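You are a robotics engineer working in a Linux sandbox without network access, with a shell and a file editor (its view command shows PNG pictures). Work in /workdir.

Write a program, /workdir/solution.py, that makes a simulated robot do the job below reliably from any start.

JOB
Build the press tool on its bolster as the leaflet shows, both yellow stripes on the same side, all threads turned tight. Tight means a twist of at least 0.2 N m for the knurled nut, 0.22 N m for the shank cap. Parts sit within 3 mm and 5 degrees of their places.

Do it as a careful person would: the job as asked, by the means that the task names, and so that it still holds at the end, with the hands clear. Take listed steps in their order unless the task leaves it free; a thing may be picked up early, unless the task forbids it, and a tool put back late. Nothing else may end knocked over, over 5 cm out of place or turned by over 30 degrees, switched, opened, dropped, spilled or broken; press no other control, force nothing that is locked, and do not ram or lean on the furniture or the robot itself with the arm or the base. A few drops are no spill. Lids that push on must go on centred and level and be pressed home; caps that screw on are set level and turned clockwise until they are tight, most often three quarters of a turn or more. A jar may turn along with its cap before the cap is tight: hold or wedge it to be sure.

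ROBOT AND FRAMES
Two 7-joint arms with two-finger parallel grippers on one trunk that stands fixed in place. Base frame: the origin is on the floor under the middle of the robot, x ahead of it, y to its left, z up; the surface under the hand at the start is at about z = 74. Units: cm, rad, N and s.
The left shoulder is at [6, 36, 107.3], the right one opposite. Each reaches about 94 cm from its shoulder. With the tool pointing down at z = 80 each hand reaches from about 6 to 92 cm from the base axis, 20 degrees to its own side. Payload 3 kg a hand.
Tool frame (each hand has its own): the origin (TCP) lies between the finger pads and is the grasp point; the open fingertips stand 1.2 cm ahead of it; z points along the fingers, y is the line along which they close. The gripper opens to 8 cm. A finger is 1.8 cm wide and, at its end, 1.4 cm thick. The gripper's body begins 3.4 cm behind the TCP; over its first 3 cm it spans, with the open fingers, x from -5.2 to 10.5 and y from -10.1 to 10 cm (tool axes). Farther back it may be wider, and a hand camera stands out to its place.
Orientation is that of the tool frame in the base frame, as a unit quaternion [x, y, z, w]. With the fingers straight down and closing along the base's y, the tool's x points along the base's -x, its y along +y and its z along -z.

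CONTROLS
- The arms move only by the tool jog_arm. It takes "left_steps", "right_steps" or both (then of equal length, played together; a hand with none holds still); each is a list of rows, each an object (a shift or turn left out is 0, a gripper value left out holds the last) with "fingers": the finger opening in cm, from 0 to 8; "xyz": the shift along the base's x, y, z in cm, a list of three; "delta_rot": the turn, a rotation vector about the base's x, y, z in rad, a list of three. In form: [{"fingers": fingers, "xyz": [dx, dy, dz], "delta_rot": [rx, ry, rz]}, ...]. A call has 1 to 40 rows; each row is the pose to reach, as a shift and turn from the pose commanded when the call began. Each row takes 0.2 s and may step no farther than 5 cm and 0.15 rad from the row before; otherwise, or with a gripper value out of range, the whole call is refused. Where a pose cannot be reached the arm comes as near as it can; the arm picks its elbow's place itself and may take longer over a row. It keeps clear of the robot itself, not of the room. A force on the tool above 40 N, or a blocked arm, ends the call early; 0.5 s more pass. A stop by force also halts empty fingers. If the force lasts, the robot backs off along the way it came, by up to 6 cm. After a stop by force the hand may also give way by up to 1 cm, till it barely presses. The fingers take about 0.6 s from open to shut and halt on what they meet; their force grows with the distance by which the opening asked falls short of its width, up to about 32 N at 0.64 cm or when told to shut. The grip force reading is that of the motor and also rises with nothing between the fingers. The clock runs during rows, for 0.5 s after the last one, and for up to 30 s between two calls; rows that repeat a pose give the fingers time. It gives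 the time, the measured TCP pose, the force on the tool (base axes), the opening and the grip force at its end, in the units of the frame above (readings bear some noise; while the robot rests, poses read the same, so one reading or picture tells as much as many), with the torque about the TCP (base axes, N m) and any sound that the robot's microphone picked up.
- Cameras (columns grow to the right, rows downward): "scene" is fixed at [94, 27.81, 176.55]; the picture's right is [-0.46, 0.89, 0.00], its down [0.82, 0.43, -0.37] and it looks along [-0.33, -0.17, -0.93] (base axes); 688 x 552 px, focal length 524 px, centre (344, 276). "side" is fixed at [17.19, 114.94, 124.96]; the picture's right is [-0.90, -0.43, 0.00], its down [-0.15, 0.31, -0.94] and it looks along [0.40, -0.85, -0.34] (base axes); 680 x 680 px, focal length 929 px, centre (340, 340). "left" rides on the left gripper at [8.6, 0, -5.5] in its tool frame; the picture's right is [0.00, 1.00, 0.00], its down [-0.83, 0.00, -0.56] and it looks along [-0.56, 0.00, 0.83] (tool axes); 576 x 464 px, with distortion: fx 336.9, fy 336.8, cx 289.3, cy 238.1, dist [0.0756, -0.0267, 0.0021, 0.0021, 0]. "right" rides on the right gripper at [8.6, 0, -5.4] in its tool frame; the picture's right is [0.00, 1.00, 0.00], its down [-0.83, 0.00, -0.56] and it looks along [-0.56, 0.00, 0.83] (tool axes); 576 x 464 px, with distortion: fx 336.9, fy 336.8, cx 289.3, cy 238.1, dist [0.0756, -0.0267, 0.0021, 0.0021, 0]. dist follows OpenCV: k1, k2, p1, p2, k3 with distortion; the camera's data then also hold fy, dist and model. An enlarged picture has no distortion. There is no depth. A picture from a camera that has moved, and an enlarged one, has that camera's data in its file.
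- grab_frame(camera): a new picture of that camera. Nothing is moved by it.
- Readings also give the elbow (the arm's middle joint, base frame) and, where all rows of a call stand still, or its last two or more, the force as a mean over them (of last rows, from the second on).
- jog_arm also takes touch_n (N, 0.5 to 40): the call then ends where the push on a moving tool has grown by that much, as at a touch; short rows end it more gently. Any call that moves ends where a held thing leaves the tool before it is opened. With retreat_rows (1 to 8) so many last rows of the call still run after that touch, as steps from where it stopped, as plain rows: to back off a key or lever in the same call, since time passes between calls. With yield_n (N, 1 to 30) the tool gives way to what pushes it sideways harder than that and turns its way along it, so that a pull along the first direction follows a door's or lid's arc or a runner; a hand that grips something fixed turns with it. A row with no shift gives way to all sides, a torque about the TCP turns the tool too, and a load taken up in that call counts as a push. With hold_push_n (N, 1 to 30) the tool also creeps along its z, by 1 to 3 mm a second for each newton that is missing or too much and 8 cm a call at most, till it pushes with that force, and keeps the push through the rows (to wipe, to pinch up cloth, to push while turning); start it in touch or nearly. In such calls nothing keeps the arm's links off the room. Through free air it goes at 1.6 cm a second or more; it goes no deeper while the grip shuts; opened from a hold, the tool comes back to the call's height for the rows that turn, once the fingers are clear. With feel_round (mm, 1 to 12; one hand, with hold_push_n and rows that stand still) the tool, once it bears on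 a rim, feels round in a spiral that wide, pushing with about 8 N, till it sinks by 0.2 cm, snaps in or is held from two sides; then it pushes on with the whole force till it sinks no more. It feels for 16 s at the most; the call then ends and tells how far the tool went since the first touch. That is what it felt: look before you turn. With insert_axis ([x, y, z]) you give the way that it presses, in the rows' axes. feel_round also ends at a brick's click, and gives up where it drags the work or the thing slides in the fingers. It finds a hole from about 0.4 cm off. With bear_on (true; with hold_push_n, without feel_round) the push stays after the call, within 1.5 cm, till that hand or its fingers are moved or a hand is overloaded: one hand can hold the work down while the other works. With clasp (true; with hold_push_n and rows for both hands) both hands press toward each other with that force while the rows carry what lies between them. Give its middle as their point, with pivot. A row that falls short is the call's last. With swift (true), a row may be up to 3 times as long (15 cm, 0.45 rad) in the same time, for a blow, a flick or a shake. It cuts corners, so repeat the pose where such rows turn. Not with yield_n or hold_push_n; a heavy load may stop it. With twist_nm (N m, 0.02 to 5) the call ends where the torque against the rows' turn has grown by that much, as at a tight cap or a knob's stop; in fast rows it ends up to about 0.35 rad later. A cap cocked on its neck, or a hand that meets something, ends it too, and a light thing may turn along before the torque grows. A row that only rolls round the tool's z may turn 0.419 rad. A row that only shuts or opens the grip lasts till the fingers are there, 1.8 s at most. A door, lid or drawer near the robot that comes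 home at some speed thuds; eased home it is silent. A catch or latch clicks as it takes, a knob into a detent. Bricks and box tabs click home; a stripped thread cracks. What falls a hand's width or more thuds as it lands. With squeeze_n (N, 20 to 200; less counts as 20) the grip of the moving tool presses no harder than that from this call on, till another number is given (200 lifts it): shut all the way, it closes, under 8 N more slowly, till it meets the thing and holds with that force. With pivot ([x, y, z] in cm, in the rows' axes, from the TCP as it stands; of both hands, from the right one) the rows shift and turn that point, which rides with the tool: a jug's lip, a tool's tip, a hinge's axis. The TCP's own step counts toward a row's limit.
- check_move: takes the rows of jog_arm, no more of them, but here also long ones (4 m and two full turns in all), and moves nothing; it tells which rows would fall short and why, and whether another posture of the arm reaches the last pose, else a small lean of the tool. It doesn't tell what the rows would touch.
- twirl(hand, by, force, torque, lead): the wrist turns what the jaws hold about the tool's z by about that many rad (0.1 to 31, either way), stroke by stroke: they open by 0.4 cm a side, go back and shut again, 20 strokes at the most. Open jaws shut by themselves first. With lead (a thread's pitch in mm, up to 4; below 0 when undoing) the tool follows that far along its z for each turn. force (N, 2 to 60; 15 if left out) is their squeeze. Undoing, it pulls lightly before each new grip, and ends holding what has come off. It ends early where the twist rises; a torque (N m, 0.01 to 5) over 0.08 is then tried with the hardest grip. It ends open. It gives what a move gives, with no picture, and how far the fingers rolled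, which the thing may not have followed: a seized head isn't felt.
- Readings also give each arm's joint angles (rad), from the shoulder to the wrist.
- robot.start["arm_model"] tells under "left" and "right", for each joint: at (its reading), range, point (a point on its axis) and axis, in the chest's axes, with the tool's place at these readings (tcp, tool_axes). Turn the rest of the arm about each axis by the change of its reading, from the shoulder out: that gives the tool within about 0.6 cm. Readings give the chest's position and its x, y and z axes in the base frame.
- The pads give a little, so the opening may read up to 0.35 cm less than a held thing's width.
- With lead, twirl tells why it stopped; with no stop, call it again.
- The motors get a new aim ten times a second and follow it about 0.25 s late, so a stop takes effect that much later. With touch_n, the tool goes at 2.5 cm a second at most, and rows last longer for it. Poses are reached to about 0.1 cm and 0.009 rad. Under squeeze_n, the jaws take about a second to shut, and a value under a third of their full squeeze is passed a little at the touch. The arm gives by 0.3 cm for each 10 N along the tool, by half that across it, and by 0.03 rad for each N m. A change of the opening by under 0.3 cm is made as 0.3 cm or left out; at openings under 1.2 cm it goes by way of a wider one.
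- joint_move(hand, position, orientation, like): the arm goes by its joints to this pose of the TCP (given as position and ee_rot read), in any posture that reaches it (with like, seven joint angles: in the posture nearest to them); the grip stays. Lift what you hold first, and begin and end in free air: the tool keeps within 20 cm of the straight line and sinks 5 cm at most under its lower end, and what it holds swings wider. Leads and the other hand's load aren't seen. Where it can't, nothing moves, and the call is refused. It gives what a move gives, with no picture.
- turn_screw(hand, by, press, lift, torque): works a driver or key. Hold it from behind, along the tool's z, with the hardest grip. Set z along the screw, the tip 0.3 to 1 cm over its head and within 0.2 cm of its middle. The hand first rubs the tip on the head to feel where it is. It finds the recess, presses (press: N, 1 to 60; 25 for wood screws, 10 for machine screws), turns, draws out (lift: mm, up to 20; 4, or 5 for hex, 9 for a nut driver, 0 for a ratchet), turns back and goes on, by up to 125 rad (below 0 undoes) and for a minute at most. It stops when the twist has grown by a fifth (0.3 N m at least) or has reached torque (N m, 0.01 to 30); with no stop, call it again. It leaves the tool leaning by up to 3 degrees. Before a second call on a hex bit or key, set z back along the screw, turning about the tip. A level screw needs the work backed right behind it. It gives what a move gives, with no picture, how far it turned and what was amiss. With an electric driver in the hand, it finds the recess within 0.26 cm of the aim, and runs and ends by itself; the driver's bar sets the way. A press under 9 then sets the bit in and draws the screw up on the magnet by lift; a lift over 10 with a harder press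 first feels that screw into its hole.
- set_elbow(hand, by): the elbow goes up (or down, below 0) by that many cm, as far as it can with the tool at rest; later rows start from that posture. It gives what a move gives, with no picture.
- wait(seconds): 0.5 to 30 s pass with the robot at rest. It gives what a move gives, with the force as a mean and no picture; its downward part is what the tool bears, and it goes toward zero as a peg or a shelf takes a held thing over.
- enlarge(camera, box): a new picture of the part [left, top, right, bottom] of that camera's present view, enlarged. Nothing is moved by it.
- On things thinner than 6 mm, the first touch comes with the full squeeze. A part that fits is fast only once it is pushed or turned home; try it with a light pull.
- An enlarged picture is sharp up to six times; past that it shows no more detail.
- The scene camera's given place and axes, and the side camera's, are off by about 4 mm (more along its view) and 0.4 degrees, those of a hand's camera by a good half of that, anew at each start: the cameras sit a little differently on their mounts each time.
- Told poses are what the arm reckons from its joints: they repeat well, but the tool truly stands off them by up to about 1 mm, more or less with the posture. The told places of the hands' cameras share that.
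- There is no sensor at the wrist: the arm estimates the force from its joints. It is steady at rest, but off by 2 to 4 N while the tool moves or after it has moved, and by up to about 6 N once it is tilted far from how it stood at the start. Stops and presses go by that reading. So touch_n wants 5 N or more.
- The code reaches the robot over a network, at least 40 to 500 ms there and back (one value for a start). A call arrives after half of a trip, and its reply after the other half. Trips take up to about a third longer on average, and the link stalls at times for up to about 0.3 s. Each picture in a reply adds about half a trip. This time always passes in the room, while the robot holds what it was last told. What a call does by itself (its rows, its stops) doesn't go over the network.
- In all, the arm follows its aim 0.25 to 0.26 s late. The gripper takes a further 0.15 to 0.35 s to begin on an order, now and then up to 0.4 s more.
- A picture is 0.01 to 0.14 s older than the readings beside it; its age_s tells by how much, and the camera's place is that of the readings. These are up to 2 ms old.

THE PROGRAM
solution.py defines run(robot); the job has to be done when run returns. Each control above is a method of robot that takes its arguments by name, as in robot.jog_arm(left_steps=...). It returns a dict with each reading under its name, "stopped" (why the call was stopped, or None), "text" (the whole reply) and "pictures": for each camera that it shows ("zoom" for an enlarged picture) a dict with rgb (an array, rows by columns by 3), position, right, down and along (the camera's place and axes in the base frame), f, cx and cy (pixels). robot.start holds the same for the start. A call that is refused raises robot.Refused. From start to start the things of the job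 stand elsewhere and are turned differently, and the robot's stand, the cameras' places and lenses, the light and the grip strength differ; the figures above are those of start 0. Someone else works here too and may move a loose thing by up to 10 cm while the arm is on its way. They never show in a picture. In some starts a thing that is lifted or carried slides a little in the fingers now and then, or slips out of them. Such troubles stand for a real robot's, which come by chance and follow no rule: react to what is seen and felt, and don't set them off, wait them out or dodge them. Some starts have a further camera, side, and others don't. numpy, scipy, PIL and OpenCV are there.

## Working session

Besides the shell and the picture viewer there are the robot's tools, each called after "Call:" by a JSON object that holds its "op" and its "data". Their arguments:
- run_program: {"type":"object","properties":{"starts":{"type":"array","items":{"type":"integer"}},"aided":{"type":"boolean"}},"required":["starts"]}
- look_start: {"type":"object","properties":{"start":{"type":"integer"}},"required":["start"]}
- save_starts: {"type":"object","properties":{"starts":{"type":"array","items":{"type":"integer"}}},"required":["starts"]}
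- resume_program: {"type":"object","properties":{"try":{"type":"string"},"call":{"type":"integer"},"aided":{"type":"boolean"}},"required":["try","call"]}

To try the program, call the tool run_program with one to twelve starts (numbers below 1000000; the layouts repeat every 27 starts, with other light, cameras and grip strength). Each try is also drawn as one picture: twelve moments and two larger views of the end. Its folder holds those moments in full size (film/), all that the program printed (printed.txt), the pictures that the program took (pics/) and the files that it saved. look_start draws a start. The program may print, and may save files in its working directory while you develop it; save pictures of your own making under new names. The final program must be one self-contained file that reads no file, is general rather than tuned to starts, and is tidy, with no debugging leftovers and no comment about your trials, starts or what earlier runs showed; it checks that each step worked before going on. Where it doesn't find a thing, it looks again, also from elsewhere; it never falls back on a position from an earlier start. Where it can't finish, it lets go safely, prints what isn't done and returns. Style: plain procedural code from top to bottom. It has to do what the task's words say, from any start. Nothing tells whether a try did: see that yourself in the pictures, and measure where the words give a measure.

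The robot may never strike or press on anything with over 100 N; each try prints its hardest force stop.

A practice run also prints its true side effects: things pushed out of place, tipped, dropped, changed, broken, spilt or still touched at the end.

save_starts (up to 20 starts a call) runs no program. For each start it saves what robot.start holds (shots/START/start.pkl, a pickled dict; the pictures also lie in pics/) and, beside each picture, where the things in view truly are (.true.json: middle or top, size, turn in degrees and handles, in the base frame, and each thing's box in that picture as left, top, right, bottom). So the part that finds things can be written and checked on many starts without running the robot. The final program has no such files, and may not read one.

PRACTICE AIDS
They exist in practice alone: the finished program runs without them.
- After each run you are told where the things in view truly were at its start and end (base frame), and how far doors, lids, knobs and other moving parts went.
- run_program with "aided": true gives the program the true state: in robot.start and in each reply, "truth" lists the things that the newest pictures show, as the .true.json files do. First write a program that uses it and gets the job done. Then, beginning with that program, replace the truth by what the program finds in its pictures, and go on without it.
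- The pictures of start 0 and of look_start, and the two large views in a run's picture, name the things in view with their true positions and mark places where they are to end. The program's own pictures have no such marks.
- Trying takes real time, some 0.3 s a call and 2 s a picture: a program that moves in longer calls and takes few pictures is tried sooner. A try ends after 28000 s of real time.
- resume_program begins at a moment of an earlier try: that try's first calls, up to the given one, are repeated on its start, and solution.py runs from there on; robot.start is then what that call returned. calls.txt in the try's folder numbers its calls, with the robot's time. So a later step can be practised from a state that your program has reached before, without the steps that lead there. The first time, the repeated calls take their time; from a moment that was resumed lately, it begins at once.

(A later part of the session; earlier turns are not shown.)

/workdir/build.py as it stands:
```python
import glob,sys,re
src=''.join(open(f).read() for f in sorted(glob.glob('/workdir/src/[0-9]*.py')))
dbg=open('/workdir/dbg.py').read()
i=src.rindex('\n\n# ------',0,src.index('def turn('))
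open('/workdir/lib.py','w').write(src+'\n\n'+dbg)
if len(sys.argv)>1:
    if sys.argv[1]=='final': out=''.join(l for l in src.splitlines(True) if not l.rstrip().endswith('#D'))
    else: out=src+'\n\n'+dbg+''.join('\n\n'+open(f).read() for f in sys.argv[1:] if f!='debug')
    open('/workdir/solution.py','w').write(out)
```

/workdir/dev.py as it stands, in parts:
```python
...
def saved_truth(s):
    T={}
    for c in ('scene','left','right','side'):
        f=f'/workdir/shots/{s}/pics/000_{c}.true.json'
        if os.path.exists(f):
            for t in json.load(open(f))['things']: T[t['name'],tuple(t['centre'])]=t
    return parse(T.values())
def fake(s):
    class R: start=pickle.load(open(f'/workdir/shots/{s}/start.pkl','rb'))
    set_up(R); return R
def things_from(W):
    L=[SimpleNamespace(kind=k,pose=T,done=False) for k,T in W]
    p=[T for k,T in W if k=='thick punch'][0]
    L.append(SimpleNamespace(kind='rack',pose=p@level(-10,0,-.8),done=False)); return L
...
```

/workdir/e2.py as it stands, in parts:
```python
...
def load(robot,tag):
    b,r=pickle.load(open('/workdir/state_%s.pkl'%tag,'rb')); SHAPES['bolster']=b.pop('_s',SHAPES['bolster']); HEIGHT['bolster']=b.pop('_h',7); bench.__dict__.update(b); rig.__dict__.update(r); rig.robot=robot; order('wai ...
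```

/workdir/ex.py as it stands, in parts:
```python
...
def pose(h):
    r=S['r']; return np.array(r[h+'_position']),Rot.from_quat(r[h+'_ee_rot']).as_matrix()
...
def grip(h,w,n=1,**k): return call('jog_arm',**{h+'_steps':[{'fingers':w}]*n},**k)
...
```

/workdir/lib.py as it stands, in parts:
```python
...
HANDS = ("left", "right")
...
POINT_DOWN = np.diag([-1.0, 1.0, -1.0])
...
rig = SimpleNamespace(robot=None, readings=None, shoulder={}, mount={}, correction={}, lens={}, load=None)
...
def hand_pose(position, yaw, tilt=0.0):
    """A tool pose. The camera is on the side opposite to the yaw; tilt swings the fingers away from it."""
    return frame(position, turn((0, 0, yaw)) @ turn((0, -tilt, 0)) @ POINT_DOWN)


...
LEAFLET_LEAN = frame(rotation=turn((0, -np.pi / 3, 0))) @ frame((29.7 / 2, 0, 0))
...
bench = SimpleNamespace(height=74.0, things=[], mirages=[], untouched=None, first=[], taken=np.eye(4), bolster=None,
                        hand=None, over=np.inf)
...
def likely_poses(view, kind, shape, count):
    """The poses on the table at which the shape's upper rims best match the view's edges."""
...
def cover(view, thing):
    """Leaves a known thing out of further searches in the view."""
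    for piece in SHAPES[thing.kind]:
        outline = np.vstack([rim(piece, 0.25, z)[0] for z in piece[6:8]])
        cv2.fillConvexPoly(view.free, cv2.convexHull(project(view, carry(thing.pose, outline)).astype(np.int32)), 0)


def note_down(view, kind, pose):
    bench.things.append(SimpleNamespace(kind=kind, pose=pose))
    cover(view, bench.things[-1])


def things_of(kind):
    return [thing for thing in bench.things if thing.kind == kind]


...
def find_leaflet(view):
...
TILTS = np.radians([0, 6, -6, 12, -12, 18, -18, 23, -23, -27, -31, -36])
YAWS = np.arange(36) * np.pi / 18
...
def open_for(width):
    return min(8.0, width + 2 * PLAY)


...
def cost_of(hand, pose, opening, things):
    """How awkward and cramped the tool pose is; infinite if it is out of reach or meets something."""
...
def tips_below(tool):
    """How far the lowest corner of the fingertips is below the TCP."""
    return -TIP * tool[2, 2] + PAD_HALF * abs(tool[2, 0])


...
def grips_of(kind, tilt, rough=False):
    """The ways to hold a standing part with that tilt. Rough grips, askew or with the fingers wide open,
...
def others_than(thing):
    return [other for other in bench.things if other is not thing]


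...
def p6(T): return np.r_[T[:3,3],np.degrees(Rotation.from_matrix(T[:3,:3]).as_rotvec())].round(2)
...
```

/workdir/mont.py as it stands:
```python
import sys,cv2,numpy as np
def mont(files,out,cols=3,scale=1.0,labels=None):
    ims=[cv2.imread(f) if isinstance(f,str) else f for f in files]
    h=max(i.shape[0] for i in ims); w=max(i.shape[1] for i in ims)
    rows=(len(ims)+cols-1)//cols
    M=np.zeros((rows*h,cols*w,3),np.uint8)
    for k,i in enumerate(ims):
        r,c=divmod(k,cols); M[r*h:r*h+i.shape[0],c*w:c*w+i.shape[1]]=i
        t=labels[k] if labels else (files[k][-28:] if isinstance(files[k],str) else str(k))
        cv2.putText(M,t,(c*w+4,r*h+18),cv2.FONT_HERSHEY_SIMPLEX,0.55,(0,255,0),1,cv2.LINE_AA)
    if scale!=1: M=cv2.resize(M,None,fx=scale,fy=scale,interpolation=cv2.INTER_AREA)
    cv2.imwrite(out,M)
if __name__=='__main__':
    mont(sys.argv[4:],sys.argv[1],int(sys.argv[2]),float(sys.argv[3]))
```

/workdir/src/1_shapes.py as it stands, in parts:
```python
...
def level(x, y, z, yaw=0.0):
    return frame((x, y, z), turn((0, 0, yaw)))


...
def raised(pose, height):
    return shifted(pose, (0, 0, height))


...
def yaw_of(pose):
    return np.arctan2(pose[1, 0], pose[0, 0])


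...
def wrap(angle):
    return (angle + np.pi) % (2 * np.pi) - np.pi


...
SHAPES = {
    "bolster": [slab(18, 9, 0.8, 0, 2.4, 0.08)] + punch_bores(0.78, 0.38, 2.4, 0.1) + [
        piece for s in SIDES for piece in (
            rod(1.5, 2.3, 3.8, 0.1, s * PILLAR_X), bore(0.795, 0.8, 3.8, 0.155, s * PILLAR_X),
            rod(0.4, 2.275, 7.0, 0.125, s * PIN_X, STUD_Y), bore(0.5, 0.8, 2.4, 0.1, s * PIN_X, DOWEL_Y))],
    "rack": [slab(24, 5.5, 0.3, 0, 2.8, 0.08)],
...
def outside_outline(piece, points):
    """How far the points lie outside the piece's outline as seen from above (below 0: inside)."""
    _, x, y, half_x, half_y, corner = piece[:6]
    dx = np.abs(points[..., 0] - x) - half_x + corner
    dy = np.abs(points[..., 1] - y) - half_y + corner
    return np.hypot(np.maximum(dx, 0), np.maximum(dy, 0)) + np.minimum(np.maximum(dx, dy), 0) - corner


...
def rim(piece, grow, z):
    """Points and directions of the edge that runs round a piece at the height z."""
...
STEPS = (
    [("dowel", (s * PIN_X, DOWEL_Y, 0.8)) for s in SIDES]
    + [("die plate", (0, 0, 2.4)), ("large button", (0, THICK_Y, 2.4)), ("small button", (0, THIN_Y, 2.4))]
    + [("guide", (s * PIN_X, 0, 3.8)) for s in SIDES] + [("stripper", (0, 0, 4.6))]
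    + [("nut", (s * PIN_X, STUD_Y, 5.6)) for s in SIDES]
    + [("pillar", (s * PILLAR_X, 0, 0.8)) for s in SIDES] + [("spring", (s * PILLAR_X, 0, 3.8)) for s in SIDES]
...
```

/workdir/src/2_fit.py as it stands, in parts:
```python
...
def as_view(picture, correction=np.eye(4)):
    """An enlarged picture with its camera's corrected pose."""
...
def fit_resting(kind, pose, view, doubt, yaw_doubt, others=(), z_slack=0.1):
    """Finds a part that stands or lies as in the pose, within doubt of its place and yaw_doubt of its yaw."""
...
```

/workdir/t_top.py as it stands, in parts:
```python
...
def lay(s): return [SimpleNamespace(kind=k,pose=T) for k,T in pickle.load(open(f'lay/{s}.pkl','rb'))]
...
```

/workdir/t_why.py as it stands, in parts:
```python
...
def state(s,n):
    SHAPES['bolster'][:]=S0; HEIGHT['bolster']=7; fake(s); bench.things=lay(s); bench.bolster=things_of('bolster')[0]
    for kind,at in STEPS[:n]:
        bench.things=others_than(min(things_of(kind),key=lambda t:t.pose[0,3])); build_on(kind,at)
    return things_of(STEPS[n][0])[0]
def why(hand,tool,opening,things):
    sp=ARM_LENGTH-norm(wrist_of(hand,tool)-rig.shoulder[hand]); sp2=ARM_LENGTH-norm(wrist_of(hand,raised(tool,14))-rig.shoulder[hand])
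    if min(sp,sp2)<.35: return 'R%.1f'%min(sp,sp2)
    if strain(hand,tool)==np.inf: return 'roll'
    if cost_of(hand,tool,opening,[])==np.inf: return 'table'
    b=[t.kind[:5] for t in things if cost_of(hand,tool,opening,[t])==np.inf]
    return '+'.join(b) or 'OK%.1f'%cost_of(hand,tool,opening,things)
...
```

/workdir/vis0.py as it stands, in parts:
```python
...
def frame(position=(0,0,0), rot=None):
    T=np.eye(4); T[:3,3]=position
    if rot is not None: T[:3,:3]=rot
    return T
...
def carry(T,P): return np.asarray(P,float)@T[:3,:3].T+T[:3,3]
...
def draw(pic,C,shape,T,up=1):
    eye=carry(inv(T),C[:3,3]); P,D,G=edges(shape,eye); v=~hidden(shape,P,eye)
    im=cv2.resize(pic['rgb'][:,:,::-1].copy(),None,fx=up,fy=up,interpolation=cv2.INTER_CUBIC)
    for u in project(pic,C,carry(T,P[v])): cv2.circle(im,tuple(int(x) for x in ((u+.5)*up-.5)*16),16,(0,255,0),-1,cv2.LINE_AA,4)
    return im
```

View /workdir/v/a.jpg

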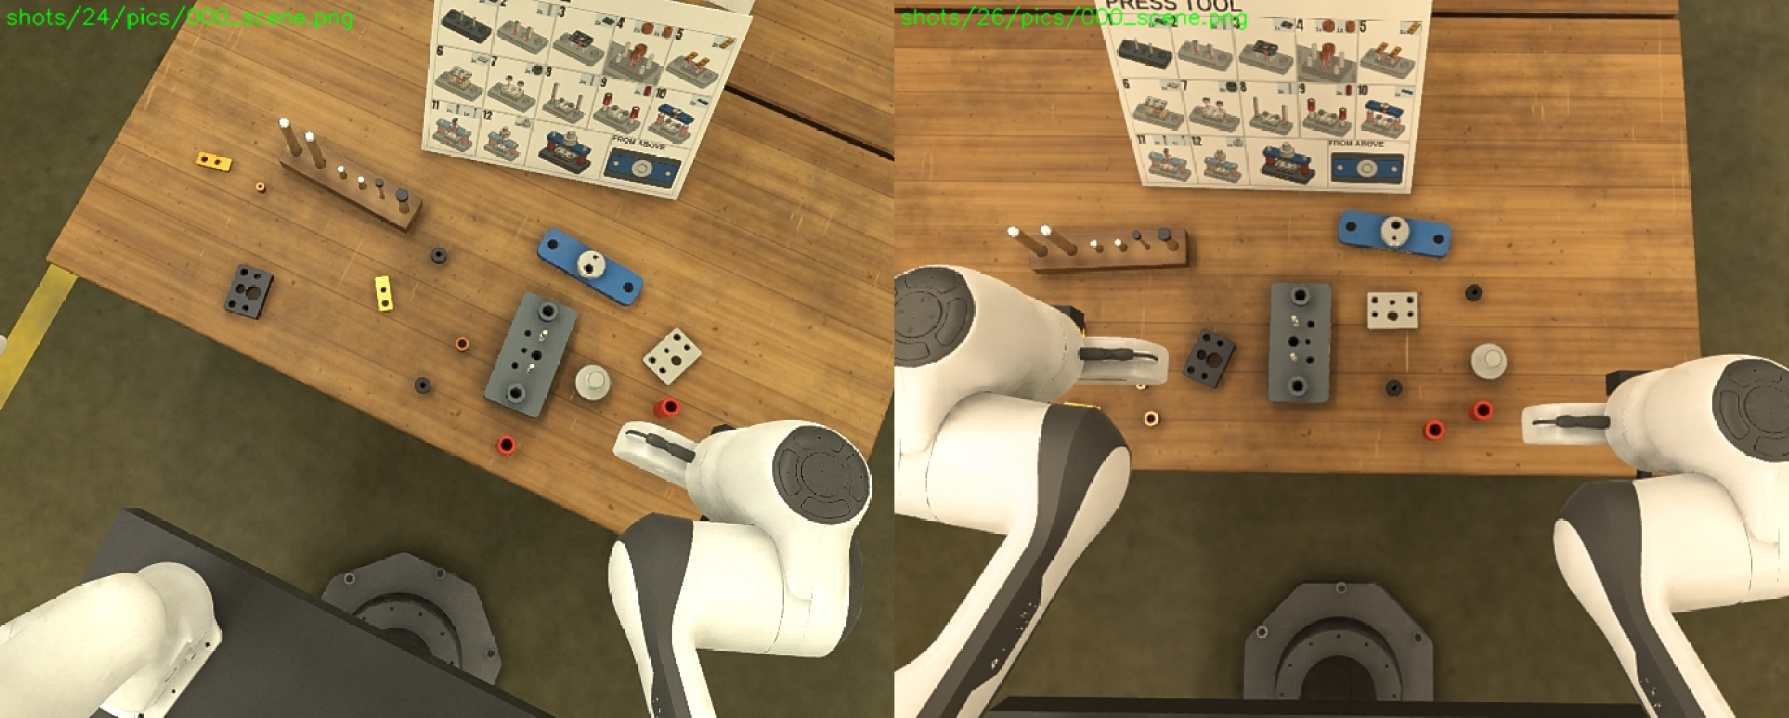

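```bash
cd /workdir && sed -n 1,140p src/1_shapes.py; cat t_why.py; python3 - <<'E'
from dev import *
for s in range(20):
    L=pickle.load(open(f'lay/{s}.pkl','rb'))
    d={k:T for k,T in L}
    lf=d.get('leaflet')
    f=lambda T:'(%.1f,%.1f,%4.0f)'%(T[0,3],T[1,3],np.degrees(yaw_of(T)))
    print(s,'leaf',f(lf@inv(LEAFLET_LEAN)) if lf is not None else None,'bol',f(d['bolster']),'pp',f(d['punch plate']),'rack',f(d['rack']))
E
```

```text
"""Builds the press tool on its bolster, step by step as the leaflet shows.

Lengths are in cm and angles in rad. A pose is a 4 x 4 matrix in the robot's base frame; the
frame of a part has its origin in the middle of the part's underside.
"""
from contextlib import suppress
from itertools import combinations
from types import SimpleNamespace

import cv2
import numpy as np
from numpy.linalg import inv, norm
from scipy.spatial.transform import Rotation


# ---------------------------------------------------------------- poses

def turn(vector):
    return Rotation.from_rotvec(vector).as_matrix()


def frame(position=(0, 0, 0), rotation=None):
    pose = np.eye(4)
    pose[:3, 3] = position
    if rotation is not None:
        pose[:3, :3] = rotation
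    return pose


def level(x, y, z, yaw=0.0):
    return frame((x, y, z), turn((0, 0, yaw)))


def nudge(change):
    return frame(change[:3], turn(change[3:]))


def shifted(pose, shift):
    return frame(shift) @ pose


def raised(pose, height):
    return shifted(pose, (0, 0, height))


def carry(pose, points):
    return np.asarray(points, float) @ pose[:3, :3].T + pose[:3, 3]


def turn_between(a, b):
    """The rotation vector, in base axes, that takes pose a to pose b."""
    return Rotation.from_matrix(b[:3, :3] @ a[:3, :3].T).as_rotvec()


def yaw_of(pose):
    return np.arctan2(pose[1, 0], pose[0, 0])


def is_upright(pose):
    return pose[2, 2] > 0.7


def is_sideways(pose):
    return abs(pose[2, 2]) < 0.7


def wrap(angle):
    return (angle + np.pi) % (2 * np.pi) - np.pi


def grid(*axes):
    return np.stack(np.meshgrid(*axes, indexing="ij"), -1).reshape(-1, len(axes))


def span(half, step):
    count = int(round(half / step))
    return np.arange(-count, count + 1) * step


# ---------------------------------------------------------------- the parts

def rod(radius, foot, top, chamfer, x=0.0, y=0.0):
    return "rod", x, y, radius, radius, radius, foot, top, chamfer


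def bore(radius, foot, top, chamfer, x=0.0, y=0.0):
    return "bore", x, y, radius, radius, radius, foot, top, chamfer


def slab(length, width, corner, foot, top, chamfer, x=0.0, y=0.0):
    return "slab", x, y, length / 2, width / 2, corner, foot, top, chamfer


SIDES = (-1, 1)
PILLAR_X, PIN_X, STUD_Y, DOWEL_Y, THICK_Y, THIN_Y = 6.8, 2.7, 0.6, -1.6, 0.9, -1.2


def pin_bores(top, chamfer, xs=(-PIN_X, PIN_X)):
    return [bore(radius, 0, top, chamfer, x, y) for x in xs for radius, y in ((0.435, STUD_Y), (0.515, DOWEL_Y))]


def punch_bores(thick, thin, top, chamfer):
    return [bore(thick, 0, top, chamfer, 0, THICK_Y), bore(thin, 0, top, chamfer, 0, THIN_Y)]


SHAPES = {
    "bolster": [slab(18, 9, 0.8, 0, 2.4, 0.08)] + punch_bores(0.78, 0.38, 2.4, 0.1) + [
        piece for s in SIDES for piece in (
            rod(1.5, 2.3, 3.8, 0.1, s * PILLAR_X), bore(0.795, 0.8, 3.8, 0.155, s * PILLAR_X),
            rod(0.4, 2.275, 7.0, 0.125, s * PIN_X, STUD_Y), bore(0.5, 0.8, 2.4, 0.1, s * PIN_X, DOWEL_Y))],
    "rack": [slab(24, 5.5, 0.3, 0, 2.8, 0.08)],
    "leaflet": [slab(29.7, 42, 0.01, -0.3, 0, 0)],
    "dowel": [rod(0.5, 0, 4.6, 0.15)],
    "die plate": [slab(7.6, 5.6, 0.3, 0, 1.4, 0.06)] + pin_bores(1.4, 0.09) + punch_bores(1.12, 0.72, 1.4, 0.06),
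    "large button": [rod(1.1, 0, 1.4, 0.1), bore(0.71, 0, 1.4, 0.03)],
    "small button": [rod(0.7, 0, 1.4, 0.1), bore(0.31, 0, 1.4, 0.03)],
    "guide": [slab(2.2, 5.6, 0.3, 0, 0.8, 0.06)] + pin_bores(0.8, 0.11, xs=(0,)),
    "stripper": [slab(7.6, 5.6, 0.3, 0, 1.0, 0.06)] + pin_bores(1.0, 0.13) + punch_bores(0.74, 0.34, 1.0, 0.13),
    "nut": [rod(0.96, 0, 0.6, 0.07), rod(1.235, 0.39, 1.7, 0.09), bore(0.43, 0, 1.7, 0.065)],
    "pillar": [rod(0.8, 0, 11.4, 0.25)],
    "spring": [rod(1.4, 0, 5.0, 0.12), bore(0.845, 0, 5.0, 0.12)],
    "punch plate": [slab(17.2, 5.2, 1.0, 0, 1.6, 0.1), rod(2.2, 1.44, 2.8, 0.16)] + punch_bores(0.71, 0.31, 2.8, 0.13)
    + [bore(0.82, 0, 1.6, 0.0, s * PILLAR_X) for s in SIDES],
    "thick punch": [rod(0.7, 0, 6.9, 0.08), rod(0.95, 6.76, 7.8, 0.05)],
    "thin punch": [rod(0.3, 0, 6.9, 0.08), rod(0.6, 6.76, 7.8, 0.05)],
    "cap": [rod(2.7, 0, 2.6, 0.12), rod(1.25, 2.45, 5.4, 0.15)],
}
ROUND = {kind for kind, shape in SHAPES.items() if shape[0][0] == "rod"}
HEIGHT = {kind: max(piece[7] for piece in shape) for kind, shape in SHAPES.items()}
RADIUS = {kind: max(piece[3] if kind in ROUND else np.hypot(piece[3], piece[4]) for piece in shape)
          for kind, shape in SHAPES.items()}


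def middle_of(kind, pose):
    return carry(pose, (0, 0, HEIGHT[kind] / 2))


def flipped(kind, pose):
    return pose @ frame((0, 0, HEIGHT[kind]), turn((0, np.pi, 0)))

from t_top import *
S0=list(SHAPES['bolster'])
def state(s,n):
    SHAPES['bolster'][:]=S0; HEIGHT['bolster']=7; fake(s); bench.things=lay(s); bench.bolster=things_of('bolster')[0]
    for kind,at in STEPS[:n]:
        bench.things=others_than(min(things_of(kind),key=lambda t:t.pose[0,3])); build_on(kind,at)
    return things_of(STEPS[n][0])[0]
def why(hand,tool,opening,things):
    sp=ARM_LENGTH-norm(wrist_of(hand,tool)-rig.shoulder[hand]); sp2=ARM_LENGTH-norm(wrist_of(hand,raised(tool,14))-rig.shoulder[hand])
    if min(sp,sp2)<.35: return 'R%.1f'%min(sp,sp2)
    if strain(hand,tool)==np.inf: return 'roll'
    if cost_of(hand,tool,opening,[])==np.inf: return 'table'
    b=[t.kind[:5] for t in things if cost_of(hand,tool,opening,[t])==np.inf]
    return '+'.join(b) or 'OK%.1f'%cost_of(hand,tool,opening,things)
if __name__=='__main__':
  for s,n,hand in ((0,6,'left'),(8,6,'left'),(11,7,'right'),(14,14,'right')):
    p=state(s,n); print('==',s,p.kind,p6(p.pose))
    W=dict(GRIPS[p.kind][1]); 
    if p.kind=='stripper': W.update({np.pi/2:7.6,-np.pi/2:7.6})
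    for yaw,w in W.items():
        o=[]
        for t in (12,18,24,-12,-18,-24,-30,-36):
            g=grips_of(p.kind,np.radians(t))[0][0]; o.append('%d:%s'%(t,why(hand,p.pose@level(0,0,0,yaw)@g,min(8,w+1.2),others_than(p))))
        print('  grip',round(np.degrees(yaw)),' '.join(o))
    for t in (12,18,24,-18,-24,-30,-36):
        tl=np.radians(t); touch=hand_pose((0,0,SHAPES[p.kind][0][7]+1.2*(p.kind=='punch plate')),0,tl)@frame((-PAD_HALF*np.sign(tl),0,-TIP))
        print('  touch',t,[(round(np.degrees(y)),round(c,1)) for y in YAWS for c in [cost_of(hand,level(*p.pose[:3,3],y)@touch,0,others_than(p))] if c<99].__str__().replace('np.float64','').replace(' ',''))
0 leaf (96.5,6.3,  -3) bol (70.3,4.3,-100) pp (80.2,-15.5,  32) rack (81.6,29.9,-105)
1 leaf (91.2,-4.2,  -6) bol (71.2,-4.8, -93) pp (77.7,-36.1, 107) rack (78.8,20.0, -90)
2 leaf (89.4,3.7,   2) bol (54.1,0.5, 122) pp (77.8,-13.2, -57) rack (81.8,22.0, -88)
3 leaf (96.1,-11.6,  16) bol (77.5,-4.9,   4) pp (88.2,-40.9,  29) rack (82.6,14.0, -94)
4 leaf (91.9,2.5,  15) bol (69.7,-3.6, 166) pp (56.1,-29.7,  31) rack (77.6,16.8, -95)
5 leaf (91.5,9.9,   1) bol (68.8,6.4, -89) pp (79.9,-15.2, -85) rack (79.6,28.4, -88)
6 leaf (89.9,16.5,  -5) bol (67.9,19.0, -91) pp (77.2,-6.3, 122) rack (80.8,31.3, -87)
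7 leaf (89.0,16.1,   5) bol (63.2,25.3,  14) pp (68.3,7.5,-150) rack (80.7,31.0, -88)
8 leaf (91.3,-8.4,  11) bol (71.2,-3.3, -60) pp (78.5,-35.9, -91) rack (78.6,22.4, -97)
9 leaf (89.7,11.5,  -4) bol (67.7,10.1,  54) pp (84.5,-21.5,  68) rack (76.5,41.0,-100)
10 leaf (92.3,4.3,   8) bol (73.8,5.4, 141) pp (67.7,-18.3, 177) rack (75.7,28.0, -72)
11 leaf (93.9,6.3,   5) bol (74.6,-9.7,-117) pp (88.9,-30.1,   1) rack (80.7,16.0, -86)
12 leaf (90.6,8.8,  -4) bol (62.3,0.2,-137) pp (78.5,-20.9,  89) rack (74.6,24.0, -55)
13 leaf (88.8,10.5,   5) bol (60.7,16.7,  89) pp (61.9,-14.9, -27) rack (81.4,38.5, -89)
14 leaf (95.6,7.6,  -3) bol (75.2,6.9,  57) pp (92.8,-25.6,-174) rack (84.6,32.1, -90)
15 leaf (88.6,7.1,   6) bol (72.0,18.5,   0) pp (79.1,-10.5, -91) rack (77.5,37.5, -99)
16 leaf (91.9,8.0,  10) bol (76.1,0.4,-172) pp (73.2,-17.8,  51) rack (76.0,30.0, -94)
17 leaf (91.2,5.6,  10) bol (68.8,4.8, 127) pp (52.1,-26.2, 103) rack (81.7,31.3, -86)
18 leaf (93.0,11.3,   1) bol (79.7,10.1, -91) pp (83.1,-14.8,-100) rack (78.2,35.6,-108)
19 leaf (92.8,17.2,  -7) bol (71.6,14.4,-100) pp (78.1,-8.7, -55) rack (80.0,42.4, -85)
```

```bash
cd /workdir && sed -n 140,242p src/1_shapes.py; sed -n 1,30p src/2_fit.py; cat t_top.py | head -20; cat shots/24/pics/000_scene.true.json | head -c 1500
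```

```text
def extents_of(kind, rotation):
    """How far a part reaches from its middle along the three axes, when it is turned so by quarter turns."""
    halves = [RADIUS[kind]] * 2 if kind in ROUND else SHAPES[kind][0][3:5]
    return np.abs(rotation) @ (*halves, HEIGHT[kind] / 2)


def rests_of(kind):
    """The poses in which a dropped part can come to rest, with its middle over the origin."""
    yaws = [0] if kind in ROUND else [0, np.pi / 2, -np.pi / 2]
    rotations = [turn((0, np.pi / 2, 0)) @ turn((0, 0, yaw)) for yaw in yaws]
    rotations += [np.eye(3)] + [turn((0, np.pi, 0))] * (kind == "nut")
    return [frame((0, 0, extents_of(kind, rotation)[2]), rotation) @ frame((0, 0, -HEIGHT[kind] / 2))
            for rotation in rotations]


def shape_at(kind, at):
    return [(form, x + at[0], y + at[1], half_x, half_y, corner, foot + at[2], top + at[2], chamfer)
            for form, x, y, half_x, half_y, corner, foot, top, chamfer in SHAPES[kind]]


def build_on(kind, at):
    """Makes a part that sits at this place on the bolster a piece of the bolster's shape."""
    SHAPES["bolster"] += shape_at(kind, at)
    HEIGHT["bolster"] = max(HEIGHT["bolster"], at[2] + HEIGHT[kind])


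def outside_outline(piece, points):
    """How far the points lie outside the piece's outline as seen from above (below 0: inside)."""
    _, x, y, half_x, half_y, corner = piece[:6]
    dx = np.abs(points[..., 0] - x) - half_x + corner
    dy = np.abs(points[..., 1] - y) - half_y + corner
    return np.hypot(np.maximum(dx, 0), np.maximum(dy, 0)) + np.minimum(np.maximum(dx, dy), 0) - corner


def depth_inside(shape, points):
    """How far the points lie inside the shape (below 0: outside)."""
    solid = np.full(points.shape[:-1], np.inf)
    hollow = solid.copy()
    for piece in shape:
        foot, top, chamfer = piece[6:]
        side = outside_outline(piece, points)
        end = np.maximum(foot - points[..., 2], points[..., 2] - top)
        if piece[0] == "bore":
            hollow = np.minimum(hollow, np.maximum(side - np.clip(end + chamfer, 0, chamfer), end - 0.1))
        else:
            solid = np.minimum(solid, np.maximum(np.maximum(side, end), (side + end + chamfer) * 0.707))
    return -np.maximum(solid, -hollow)


def lines(segments, spacing):
    """Points along straight segments, and the segments' directions there."""
    points, directions = [], []
    for a, b in np.asarray(segments, float):
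        count = max(3, int(norm(b - a) / spacing))
        points.append(np.linspace(a, b, count))
        directions.append(np.tile((b - a) / norm(b - a), (count, 1)))
    return np.vstack(points), np.vstack(directions)


def rim(piece, grow, z):
    """Points and directions of the edge that runs round a piece at the height z."""
    kind, x, y, half_x, half_y, corner = piece[:6]
    if kind == "slab":
        a, b = half_x - corner, half_y - corner
        segments = [[(x - a, y + s * (half_y + grow), z), (x + a, y + s * (half_y + grow), z)] for s in SIDES]
        segments += [[(x + s * (half_x + grow), y - b, z), (x + s * (half_x + grow), y + b, z)] for s in SIDES]
        return lines(segments, 0.25 + half_x / 40)
    angle = np.linspace(0, 2 * np.pi, int(20 + 14 * half_x), endpoint=False)
    cos, sin, zero = np.cos(angle), np.sin(angle), np.zeros(len(angle))
    return np.c_[x + (half_x + grow) * cos, y + (half_x + grow) * sin, zero + z], np.c_[-sin, cos, zero]


def edges_of(shape, eye):
    """All edges of a shape, with the outlines that its rods show toward the eye."""
    found = []
    for piece in shape:
        kind, x, y, radius, _, _, foot, top, chamfer = piece
        face, below_face = (top, top - chamfer) if eye[2] > foot else (foot, foot + chamfer)
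        if kind == "bore":
            levels = {(chamfer, face), (0, below_face)}
        else:
            levels = {(-chamfer, face), (0, top - chamfer), (0, foot + chamfer)}
        found += [rim(piece, grow, z) for grow, z in sorted(levels)]
        if kind == "rod":
            facing = np.arctan2(eye[1] - y, eye[0] - x)
            spread = np.arccos(min(1.0, radius / (np.hypot(eye[0] - x, eye[1] - y) + 1e-9)))
            flanks = [(x + radius * np.cos(facing + s * spread), y + radius * np.sin(facing + s * spread))
                      for s in SIDES]
            found.append(lines([[(*at, foot + chamfer + 0.1), (*at, top - chamfer - 0.1)] for at in flanks], 0.2))
    return np.vstack([part[0] for part in found]), np.vstack([part[1] for part in found])


# The leaflet's steps: each part, and its place in the bolster's frame.
STEPS = (
    [("dowel", (s * PIN_X, DOWEL_Y, 0.8)) for s in SIDES]
    + [("die plate", (0, 0, 2.4)), ("large button", (0, THICK_Y, 2.4)), ("small button", (0, THIN_Y, 2.4))]
    + [("guide", (s * PIN_X, 0, 3.8)) for s in SIDES] + [("stripper", (0, 0, 4.6))]
    + [("nut", (s * PIN_X, STUD_Y, 5.6)) for s in SIDES]
    + [("pillar", (s * PILLAR_X, 0, 0.8)) for s in SIDES] + [("spring", (s * PILLAR_X, 0, 3.8)) for s in SIDES]
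    + [("punch plate", (0, 0, 8.8)), ("thick punch", (0, THICK_Y, 4.8)), ("thin punch", (0, THIN_Y, 4.8))]
    + [("cap", (0, 0, 10.5))])


# ---------------------------------------------------------------- fitting shapes to pictures

RAY_STEPS = np.r_[0.04, 0.08, 0.14, 0.22, np.arange(0.35, 4, 0.2), np.arange(4, 14, 0.35)]


def as_view(picture, correction=np.eye(4)):
    """An enlarged picture with its camera's corrected pose."""
    axes = Rotation.from_matrix(np.c_[picture["right"], picture["down"], picture["along"]]).as_matrix()
    rgb = np.asarray(picture["rgb"])
    return SimpleNamespace(
        rgb=rgb, camera=frame(picture["position"], axes) @ correction, f=picture["f"],
        centre=np.array([picture["cx"] - 0.5, picture["cy"] - 0.5]), size=np.array(rgb.shape[1::-1]),
        tones=cv2.GaussianBlur(20 * np.sqrt(rgb.astype(np.float32) + 8), (0, 0), 0.8))


def project(view, points):
    local = (points - view.camera[:3, 3]) @ view.camera[:3, :3]
    return local[..., :2] / np.maximum(local[..., 2:], 0.1) * view.f + view.centre


def in_picture(view, pixels, border=4):
    return ((pixels > border) & (pixels < view.size - 1 - border)).all(-1)


def pixels_per_cm(view, point):
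    return view.f / norm(point - view.camera[:3, 3])


from dev import *
import sys
def top(things,title='',tools=()):
    k=6; im=np.full((75*k,130*k,3),255,np.uint8); px=lambda P:np.rint(np.c_[(65-P[:,1])*k,(112-P[:,0])*k]).astype(np.int32)
    for t in things:
        for p in SHAPES[t.kind]:
            cv2.polylines(im,[cv2.convexHull(px(carry(t.pose,rim(p,0,p[7])[0])))],True,(0,0,200) if HEIGHT[t.kind]>4 and p[7]>4 else (0,0,0),1)
        cv2.putText(im,t.kind[:3],tuple(px(t.pose[None,:3,3])[0]+(6,-6)),0,.35,(0,120,0))
    for y in (36,-36): cv2.circle(im,tuple(px(np.array([[6,y]]))[0]),int(79.5*k),(255,150,0),1)
    for T in tools:
        for u in px(carry(T,HAND_POINTS)): cv2.circle(im,tuple(u),1,(200,0,200),-1)
    cv2.putText(im,title,(5,20),0,.7,(0,0,0),2); return im
def lay(s): return [SimpleNamespace(kind=k,pose=T) for k,T in pickle.load(open(f'lay/{s}.pkl','rb'))]
if __name__=='__main__':
    I=[top(lay(s),s) for s in sys.argv[1:]]; cv2.imwrite('v/a.png',np.vstack([np.hstack(I[i:i+2]) for i in range(0,len(I),2)]))
{"time_s": 0.0, "things": [{"name": "die set bolster", "centre": [63.9, 3.2, 77.5], "size": [18.0, 9.0, 7.0], "yaw": -177.0, "tilt": 0, "foot_top_z": [74.0, 81.0], "box": [372, 224, 444, 322]}, {"name": "guide pillar", "centre": [77.9, 50.8, 80.5], "size": [1.6, 1.6, 11.4], "yaw": -94.0, "tilt": 0, "foot_top_z": [74.8, 86.2], "box": [214, 90, 232, 120]}, {"name": "dowel pin", "centre": [77.3, 42.1, 77.1], "size": [1.0, 1.0, 4.6], "yaw": -94.0, "tilt": 0, "foot_top_z": [74.8, 79.4], "box": [260, 128, 267, 138]}, {"name": "strip guide", "centre": [63.1, 28.1, 74.4], "size": [2.2, 5.6, 0.8], "yaw": -56.0, "tilt": 0, "foot_top_z": [74.0, 74.8], "box": [288, 212, 303, 240]}, {"name": "urethane spring", "centre": [64.9, -18.6, 76.5], "size": [2.8, 2.8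, 5.0], "yaw": 43.0, "tilt": 0, "foot_top_z": [74.0, 79.0], "box": [502, 306, 523, 322]}, {"name": "guide pillar", "centre": [77.6, 46.4, 80.5], "size": [1.6, 1.6, 11.4], "yaw": -94.0, "tilt": 0, "foot_top_z": [74.8, 86.2], "box": [234, 101, 251, 130]}, {"name": "dowel pin", "centre": [77.0, 38.5, 77.1], "size": [1.0, 1.0, 4.6], "yaw": -94.0, "tilt": 0, "foot_top_z": [74.8, 79.4], "box": [275, 136, 282, 146]}, {"name": "strip guide", "centre": [71.1, 62.9, 74.4], "size": [2.2, 5.6, 0.8], "yaw": -169.0, "tilt": 0, "foot_top_z": [74.0, 74.8], "box": [151, 116, 179, 133]}, {"name": "urethane spring", "centre": [49.5, 0.9, 76.5], "size": [2.8, 2.8, 5.0], "yaw": -126.0, "tilt": 0, "foot_top_z": [74.0, 79.0], "box": [381, 335, 397, 351]}, {"
```

```bash
cd /workdir && python3 mont.py v/a.jpg 3 1.0 shots/20/pics/000_scene.png shots/21/pics/000_scene.png shots/22/pics/000_scene.png shots/23/pics/000_scene.png shots/25/pics/000_scene.png
```

```text
(no output)
```

```bash
cd /workdir && python3 build.py && cat > t_lay2.py <<'E'
from t_top import *
out=[]
for s in range(20,27):
    R=fake(s); W=saved_truth(s)
    from collections import Counter
    bench.things=[SimpleNamespace(kind=t.kind,pose=t.pose) for t in things_from(W)]
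    pic=dict(R.start['pictures']['scene']); k=3
    pic['rgb']=cv2.resize(np.asarray(pic['rgb']),None,fx=k,fy=k,interpolation=cv2.INTER_CUBIC)
    for n in ('f','cx','cy'): pic[n]*=k
    view=as_view(pic); view.free=np.pad(np.ones(view.size[::-1]-6,np.uint8),3)
    for t in bench.things: cover(view,t)
    find_leaflet(view)
    for kind,n in (('cap',1),('nut',2)):
        fits=sorted((fit_resting(kind,p,view,.8,.08,[],1e-4) for p in likely_poses(view,kind,SHAPES[kind],n+3)),key=lambda f:-f[1])
        for p,sup in fits[:n]: note_down(view,kind,p)
    need=Counter(k for k,_ in STEPS); need.subtract(Counter(t.kind for t in bench.things))
    print(s,'missing',{k:v for k,v in need.items() if v>0},'leaf',[p6(t.pose@inv(LEAFLET_LEAN)) for t in things_of('leaflet')])
    pickle.dump([(t.kind,t.pose) for t in bench.things],open(f'lay/{s}.pkl','wb'))
    im=draw(view,[(SHAPES[t.kind],t.pose) for t in bench.things]); out.append(cv2.resize(im,None,fx=.3,fy=.3,interpolation=cv2.INTER_AREA)[:400])
out+= [out[0]*0]*2
cv2.imwrite('v/a.jpg',np.vstack([np.hstack(out[i:i+3]) for i in (0,3,6)]))
E
python3 t_lay2.py
```

```text
20 missing {} leaf [array([ 90.841,  18.337,  74.442,   0.373,  -0.054, -14.94 ])]
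21 missing {} leaf [array([86.256, 11.574, 74.194, -0.214,  0.002,  0.692])]
22 missing {} leaf [array([ 92.786, -10.461,  74.08 ,   0.304,   0.207,  -7.126])]
23 missing {} leaf [array([90.909, -5.492, 74.302,  0.15 ,  0.046, 12.683])]
24 missing {} leaf [array([91.959, 12.214, 74.124,  0.161,  0.086, 14.393])]
25 missing {} leaf [array([92.163,  0.667, 73.807, -0.061,  0.055, -5.817])]
26 missing {} leaf [array([93.271,  9.775, 74.281,  0.287, -0.124, -0.364])]
```

View /workdir/v/a.jpg

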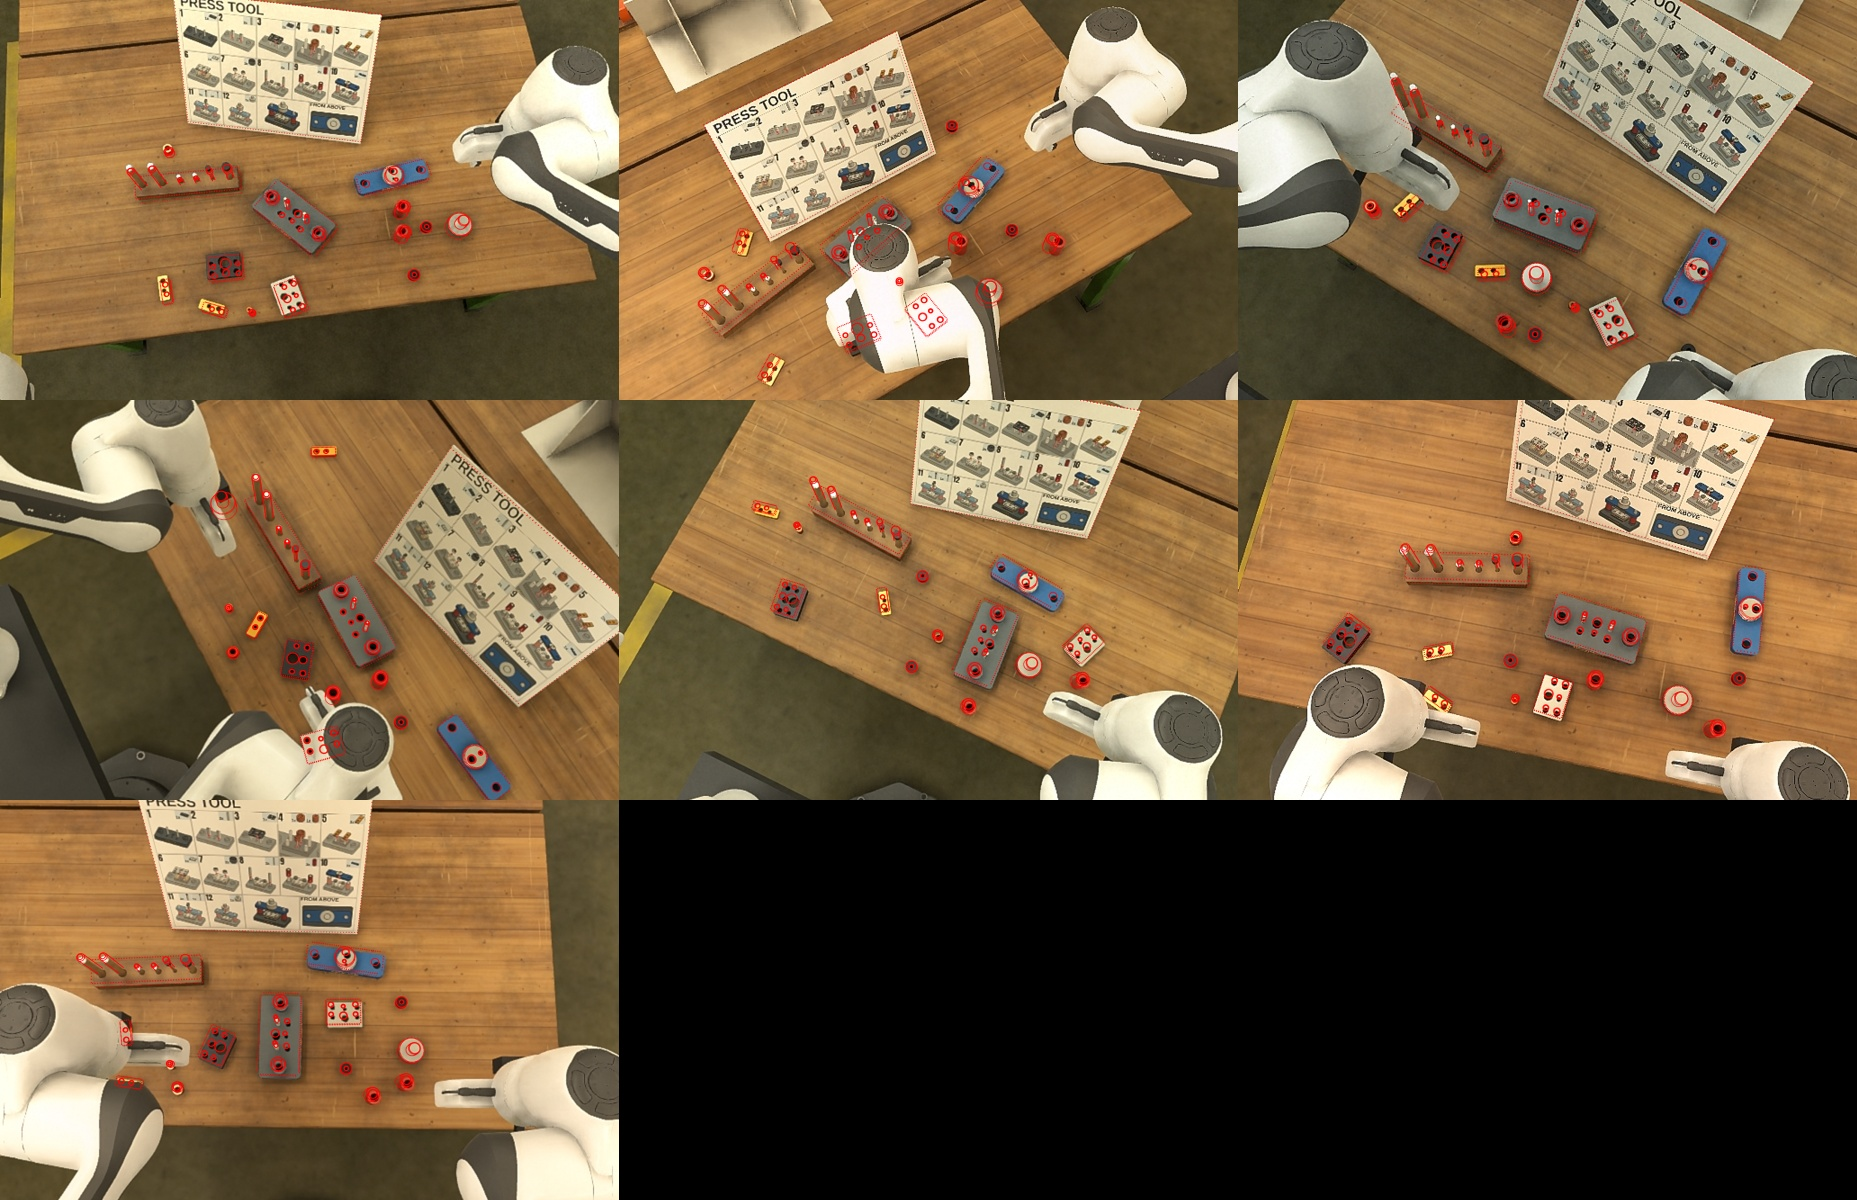

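```bash
cd /workdir && cat > t_why2.py <<'E'
from t_why import *
for s in (24,26):
    p=state(s,14); print('==',s,p.kind,p6(p.pose))
    for hand in HANDS:
      for yaw in (0,np.pi):
        o=[]
        for t in (0,12,23,-12,-23,-31,-36):
            g=grips_of(p.kind,np.radians(t))[0].grip; o.append('%d:%s'%(t,why(hand,p.pose@level(0,0,0,yaw)@g,6.4,others_than(p))))
        print('  ',hand,'grip',round(np.degrees(yaw)),' '.join(o))
    for hand in HANDS:
      for off in (-6,-4,-2,2,4,6):
        ok=[]
        for yaw in (0,np.pi):
          for t in TILTS:
            for w in grips_of(p.kind,t,True):
              if abs(wrap(yaw_of(w.grip@frame(rotation=POINT_DOWN))-yaw))>.1: continue
              c=cost_of(hand,p.pose@level(off,0,0,w.skew)@w.grip,open_for(w.width),others_than(p))
              if c<99: ok.append((round(c+w.cost,1),round(np.degrees(yaw)),round(np.degrees(t)),w.skew))
        print('  ',hand,'off',off,str(sorted(ok)[:4]).replace('np.float64',''))
      ok=[]
      for t in TILTS:
        for y in YAWS:
            g=hand_pose((0,0,1.7),y,t); g=raised(g,tips_below(g))
            c=cost_of(hand,p.pose@g,5.6,others_than(p))
            if c<99: ok.append((round(c+12*abs(t),1),round(np.degrees(y)),round(np.degrees(t))))
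      print('  ',hand,'boss',str(sorted(ok)[:5]).replace('np.float64',''))
E
python3 t_why2.py; python3 t_plan.py 20 21 22 23 24 25 26
```

```text
== 24 punch plate [80.8  0.6 74.   0.   0.  84. ]
   left grip 0 0:R-2.9 12:R-4.3 23:R-6.0 -12:R-1.7 -23:R-1.0 -31:R-0.6 -36:R-0.5
   left grip 180 0:R-2.9 12:R-1.7 23:R-1.0 -12:R-4.3 -23:R-6.0 -31:R-7.3 -36:R-8.1
   right grip 0 0:R-3.4 12:R-1.4 23:R-0.0 -12:R-5.7 -23:R-8.0 -31:R-9.9 -36:R-11.1
   right grip 180 0:R-3.4 12:R-5.7 23:R-8.0 -12:R-1.4 -23:R-0.0 -31:roll -36:roll
   left off -6 []
   left off -4 [((15.3), 180, 23, 0.44)]
   left off -2 [((15.1), 180, 23, 0.44)]
   left off 2 []
   left off 4 []
   left off 6 [((11.4), 0, -27, 0), ((11.5), 180, 23, 0.22), ((12.1), 0, -31, 0), ((13.1), 0, -36, 0)]
   left boss [((3.8), 230, 18), ((3.9), 220, 18), ((3.9), 230, 12), ((4.0), 100, -18), ((4.1), 90, -18)]
   right off -6 [((3.2), 0, 12, 0), ((3.3), 0, 6, 0), ((3.9), 0, 18, 0), ((4.8), 0, 23, 0)]
   right off -4 [((4.6), 0, 18, 0), ((4.7), 0, 12, 0), ((5.1), 0, 23, 0), ((7.4), 0, 12, -0.22)]
   right off -2 [((6.2), 0, 23, 0)]
   right off 2 []
   right off 4 []
   right off 6 []
   right boss [((3.9), 290, 18), ((3.9), 300, 18), ((4.2), 100, -18), ((4.5), 90, -18), ((4.5), 110, -18)]
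== 26 punch plate [ 86.7  -8.2  74.   -0.   -0.  -98. ]
   left grip 0 0:R-12.0 12:R-10.7 23:R-9.9 -12:R-13.6 -23:R-15.3 -31:R-16.6 -36:R-17.5
   left grip 180 0:R-12.0 12:R-13.6 23:R-15.3 -12:R-10.7 -23:R-9.9 -31:R-9.5 -36:R-9.3
   right grip 0 0:R-5.4 12:R-7.4 23:R-9.5 -12:R-3.8 -23:R-2.6 -31:R-2.0 -36:R-1.8
   right grip 180 0:R-5.4 12:R-3.8 23:R-2.6 -12:R-7.4 -23:R-9.5 -31:R-11.1 -36:R-12.2
   left off -6 []
   left off -4 []
   left off -2 []
   left off 2 []
   left off 4 []
   left off 6 []
   left boss []
   right off -6 []
   right off -4 []
   right off -2 []
   right off 2 [((14.9), 180, 23, -0.44)]
   right off 4 [((13.6), 180, 23, -0.44)]
   right off 6 [((10.2), 180, 23, -0.22), ((12.8), 180, 18, -0.44), ((12.9), 180, 23, -0.44)]
   right boss [((5.6), 120, 23), ((5.7), 110, 23), ((5.8), 130, 23), ((6.0), 100, 23), ((6.3), 140, 23)]
20 8s large button:l12(5)
21 14s DETOUR guide l12(9), nut:r-31(8), punch plate:l18(5)
22 10s guide:r-12(5)
23 14s DETOUR guide l23(10), punch plate:r12(5)
24 11s FAIL no hand can get at the punch plate
25 28s DETOUR die plate l-27(8), large button:l12(5)
26 11s FAIL no hand can get at the punch plate
```

```bash
cd /workdir && python3 - <<'E'
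from t_top import *
fake(0)
k=7; im=np.full((75*k,150*k,3),255,np.uint8); px=lambda P:np.rint(np.c_[(75-P[:,1])*k,(112-P[:,0])*k]).astype(np.int32)
cols={'guide':(0,200,220),'die plate':(0,0,0),'stripper':(150,150,150),'nut':(200,0,200),'spring':(0,0,255),'cap':(0,160,0),'punch plate':(255,0,0),'large button':(0,120,255),'small button':(120,160,255),'bolster':(100,100,0),'rack':(30,70,120)}
from collections import defaultdict
D=defaultdict(list); gaps=[]
for s in range(27):
    L=lay(s)
    for t in L:
        if t.kind in cols:
            cv2.circle(im,tuple(px(t.pose[None,:3,3])[0]),4,cols[t.kind],-1)
            D[t.kind].append([*t.pose[:2,3],min(norm(t.pose[:2,3]-rig.shoulder[h][:2]) for h in HANDS)])
    F=[t for t in L if t.kind in cols]
    g=[(min(outside_outline(SHAPES[a.kind][0],carry(inv(a.pose)@b.pose,rim(SHAPES[b.kind][0],0,0)[0]))),a.kind,b.kind) for a,b in combinations(F,2)]
    gaps.append(sorted(g)[0])
for y in (36,-36): cv2.circle(im,tuple(px(np.array([[6,y]]))[0]),int(79.5*k),(255,150,0),1)
for i,(n,c) in enumerate(cols.items()): cv2.putText(im,n,(5,15+15*i),0,.45,c,1)
cv2.imwrite('v/a.png',im)
for n,v in D.items():
    v=np.array(v); print(n.ljust(13),'mean',v.mean(0).round(1),'sd',v.std(0).round(1),'min',v.min(0).round(1),'max',v.max(0).round(1))
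print([(round(float(g),1),a[:3],b[:3]) for g,a,b in sorted(gaps)])
E
```

```text
bolster       mean [70.1  5.8 70.2] sd [5.5 8.6 5.5] min [54.1 -9.7 58. ] max [79.7 25.3 78.6]
punch plate   mean [ 77.  -19.   73.6] sd [ 9.1 11.6  9.2] min [ 52.1 -40.9  47.1] max [92.8  7.5 87.4]
rack          mean [78.9 29.8 73.6] sd [2.9 8.  3.1] min [71.6 14.  66. ] max [84.6 42.4 79.6]
stripper      mean [ 63.1 -11.7  61.7] sd [ 9.9 15.  10. ] min [ 48.5 -49.4  47.2] max [87.6 19.4 86.7]
die plate     mean [62.1 29.8 57.9] sd [ 6.3 13.4  6.6] min [50.8  4.2 48.3] max [79.1 60.9 74.7]
cap           mean [ 63.9 -15.9  61.4] sd [ 7.5 19.   6.6] min [ 51.  -46.1  49.9] max [80.4 42.4 74.4]
spring        mean [ 64.2 -14.9  62.4] sd [10.3 14.   9.6] min [ 48.7 -41.6  45. ] max [87.6 13.9 82.2]
guide         mean [67.7 32.  63.9] sd [11.7 16.2 11.6] min [49.8 -1.8 43.8] max [92.3 62.9 86.6]
nut           mean [ 63.7 -10.8  61.8] sd [10.2 17.8  9.2] min [ 49.6 -49.8  46.9] max [89.6 26.5 85.9]
large button  mean [64.6 25.5 60.9] sd [12.7 15.5 11.7] min [ 50.9 -12.   46. ] max [89.5 47.7 83.6]
small button  mean [64.5 19.  61.9] sd [10.5 16.7 10.5] min [ 48.  -17.3  42.7] max [88.2 53.8 85.1]
[(-0.8, 'lar', 'nut'), (1.4, 'rac', 'gui'), (1.9, 'bol', 'rac'), (2.0, 'rac', 'cap'), (2.0, 'rac', 'gui'), (2.0, 'bol', 'str'), (2.2, 'bol', 'spr'), (2.2, 'die', 'gui'), (2.2, 'bol', 'rac'), (2.5, 'bol', 'str'), (2.5, 'bol', 'gui'), (2.5, 'bol', 'nut'), (2.6, 'die', 'gui'), (2.6, 'spr', 'str'), (2.7, 'lar', 'sma'), (2.7, 'spr', 'str'), (2.8, 'spr', 'cap'), (2.9, 'rac', 'gui'), (3.0, 'spr', 'spr'), (3.1, 'bol', 'rac'), (3.3, 'nut', 'nut'), (3.4, 'die', 'lar'), (3.6, 'bol', 'str'), (3.7, 'rac', 'sma'), (3.8, 'str', 'nut'), (4.0, 'nut', 'lar'), (4.2, 'cap', 'sma')]
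```

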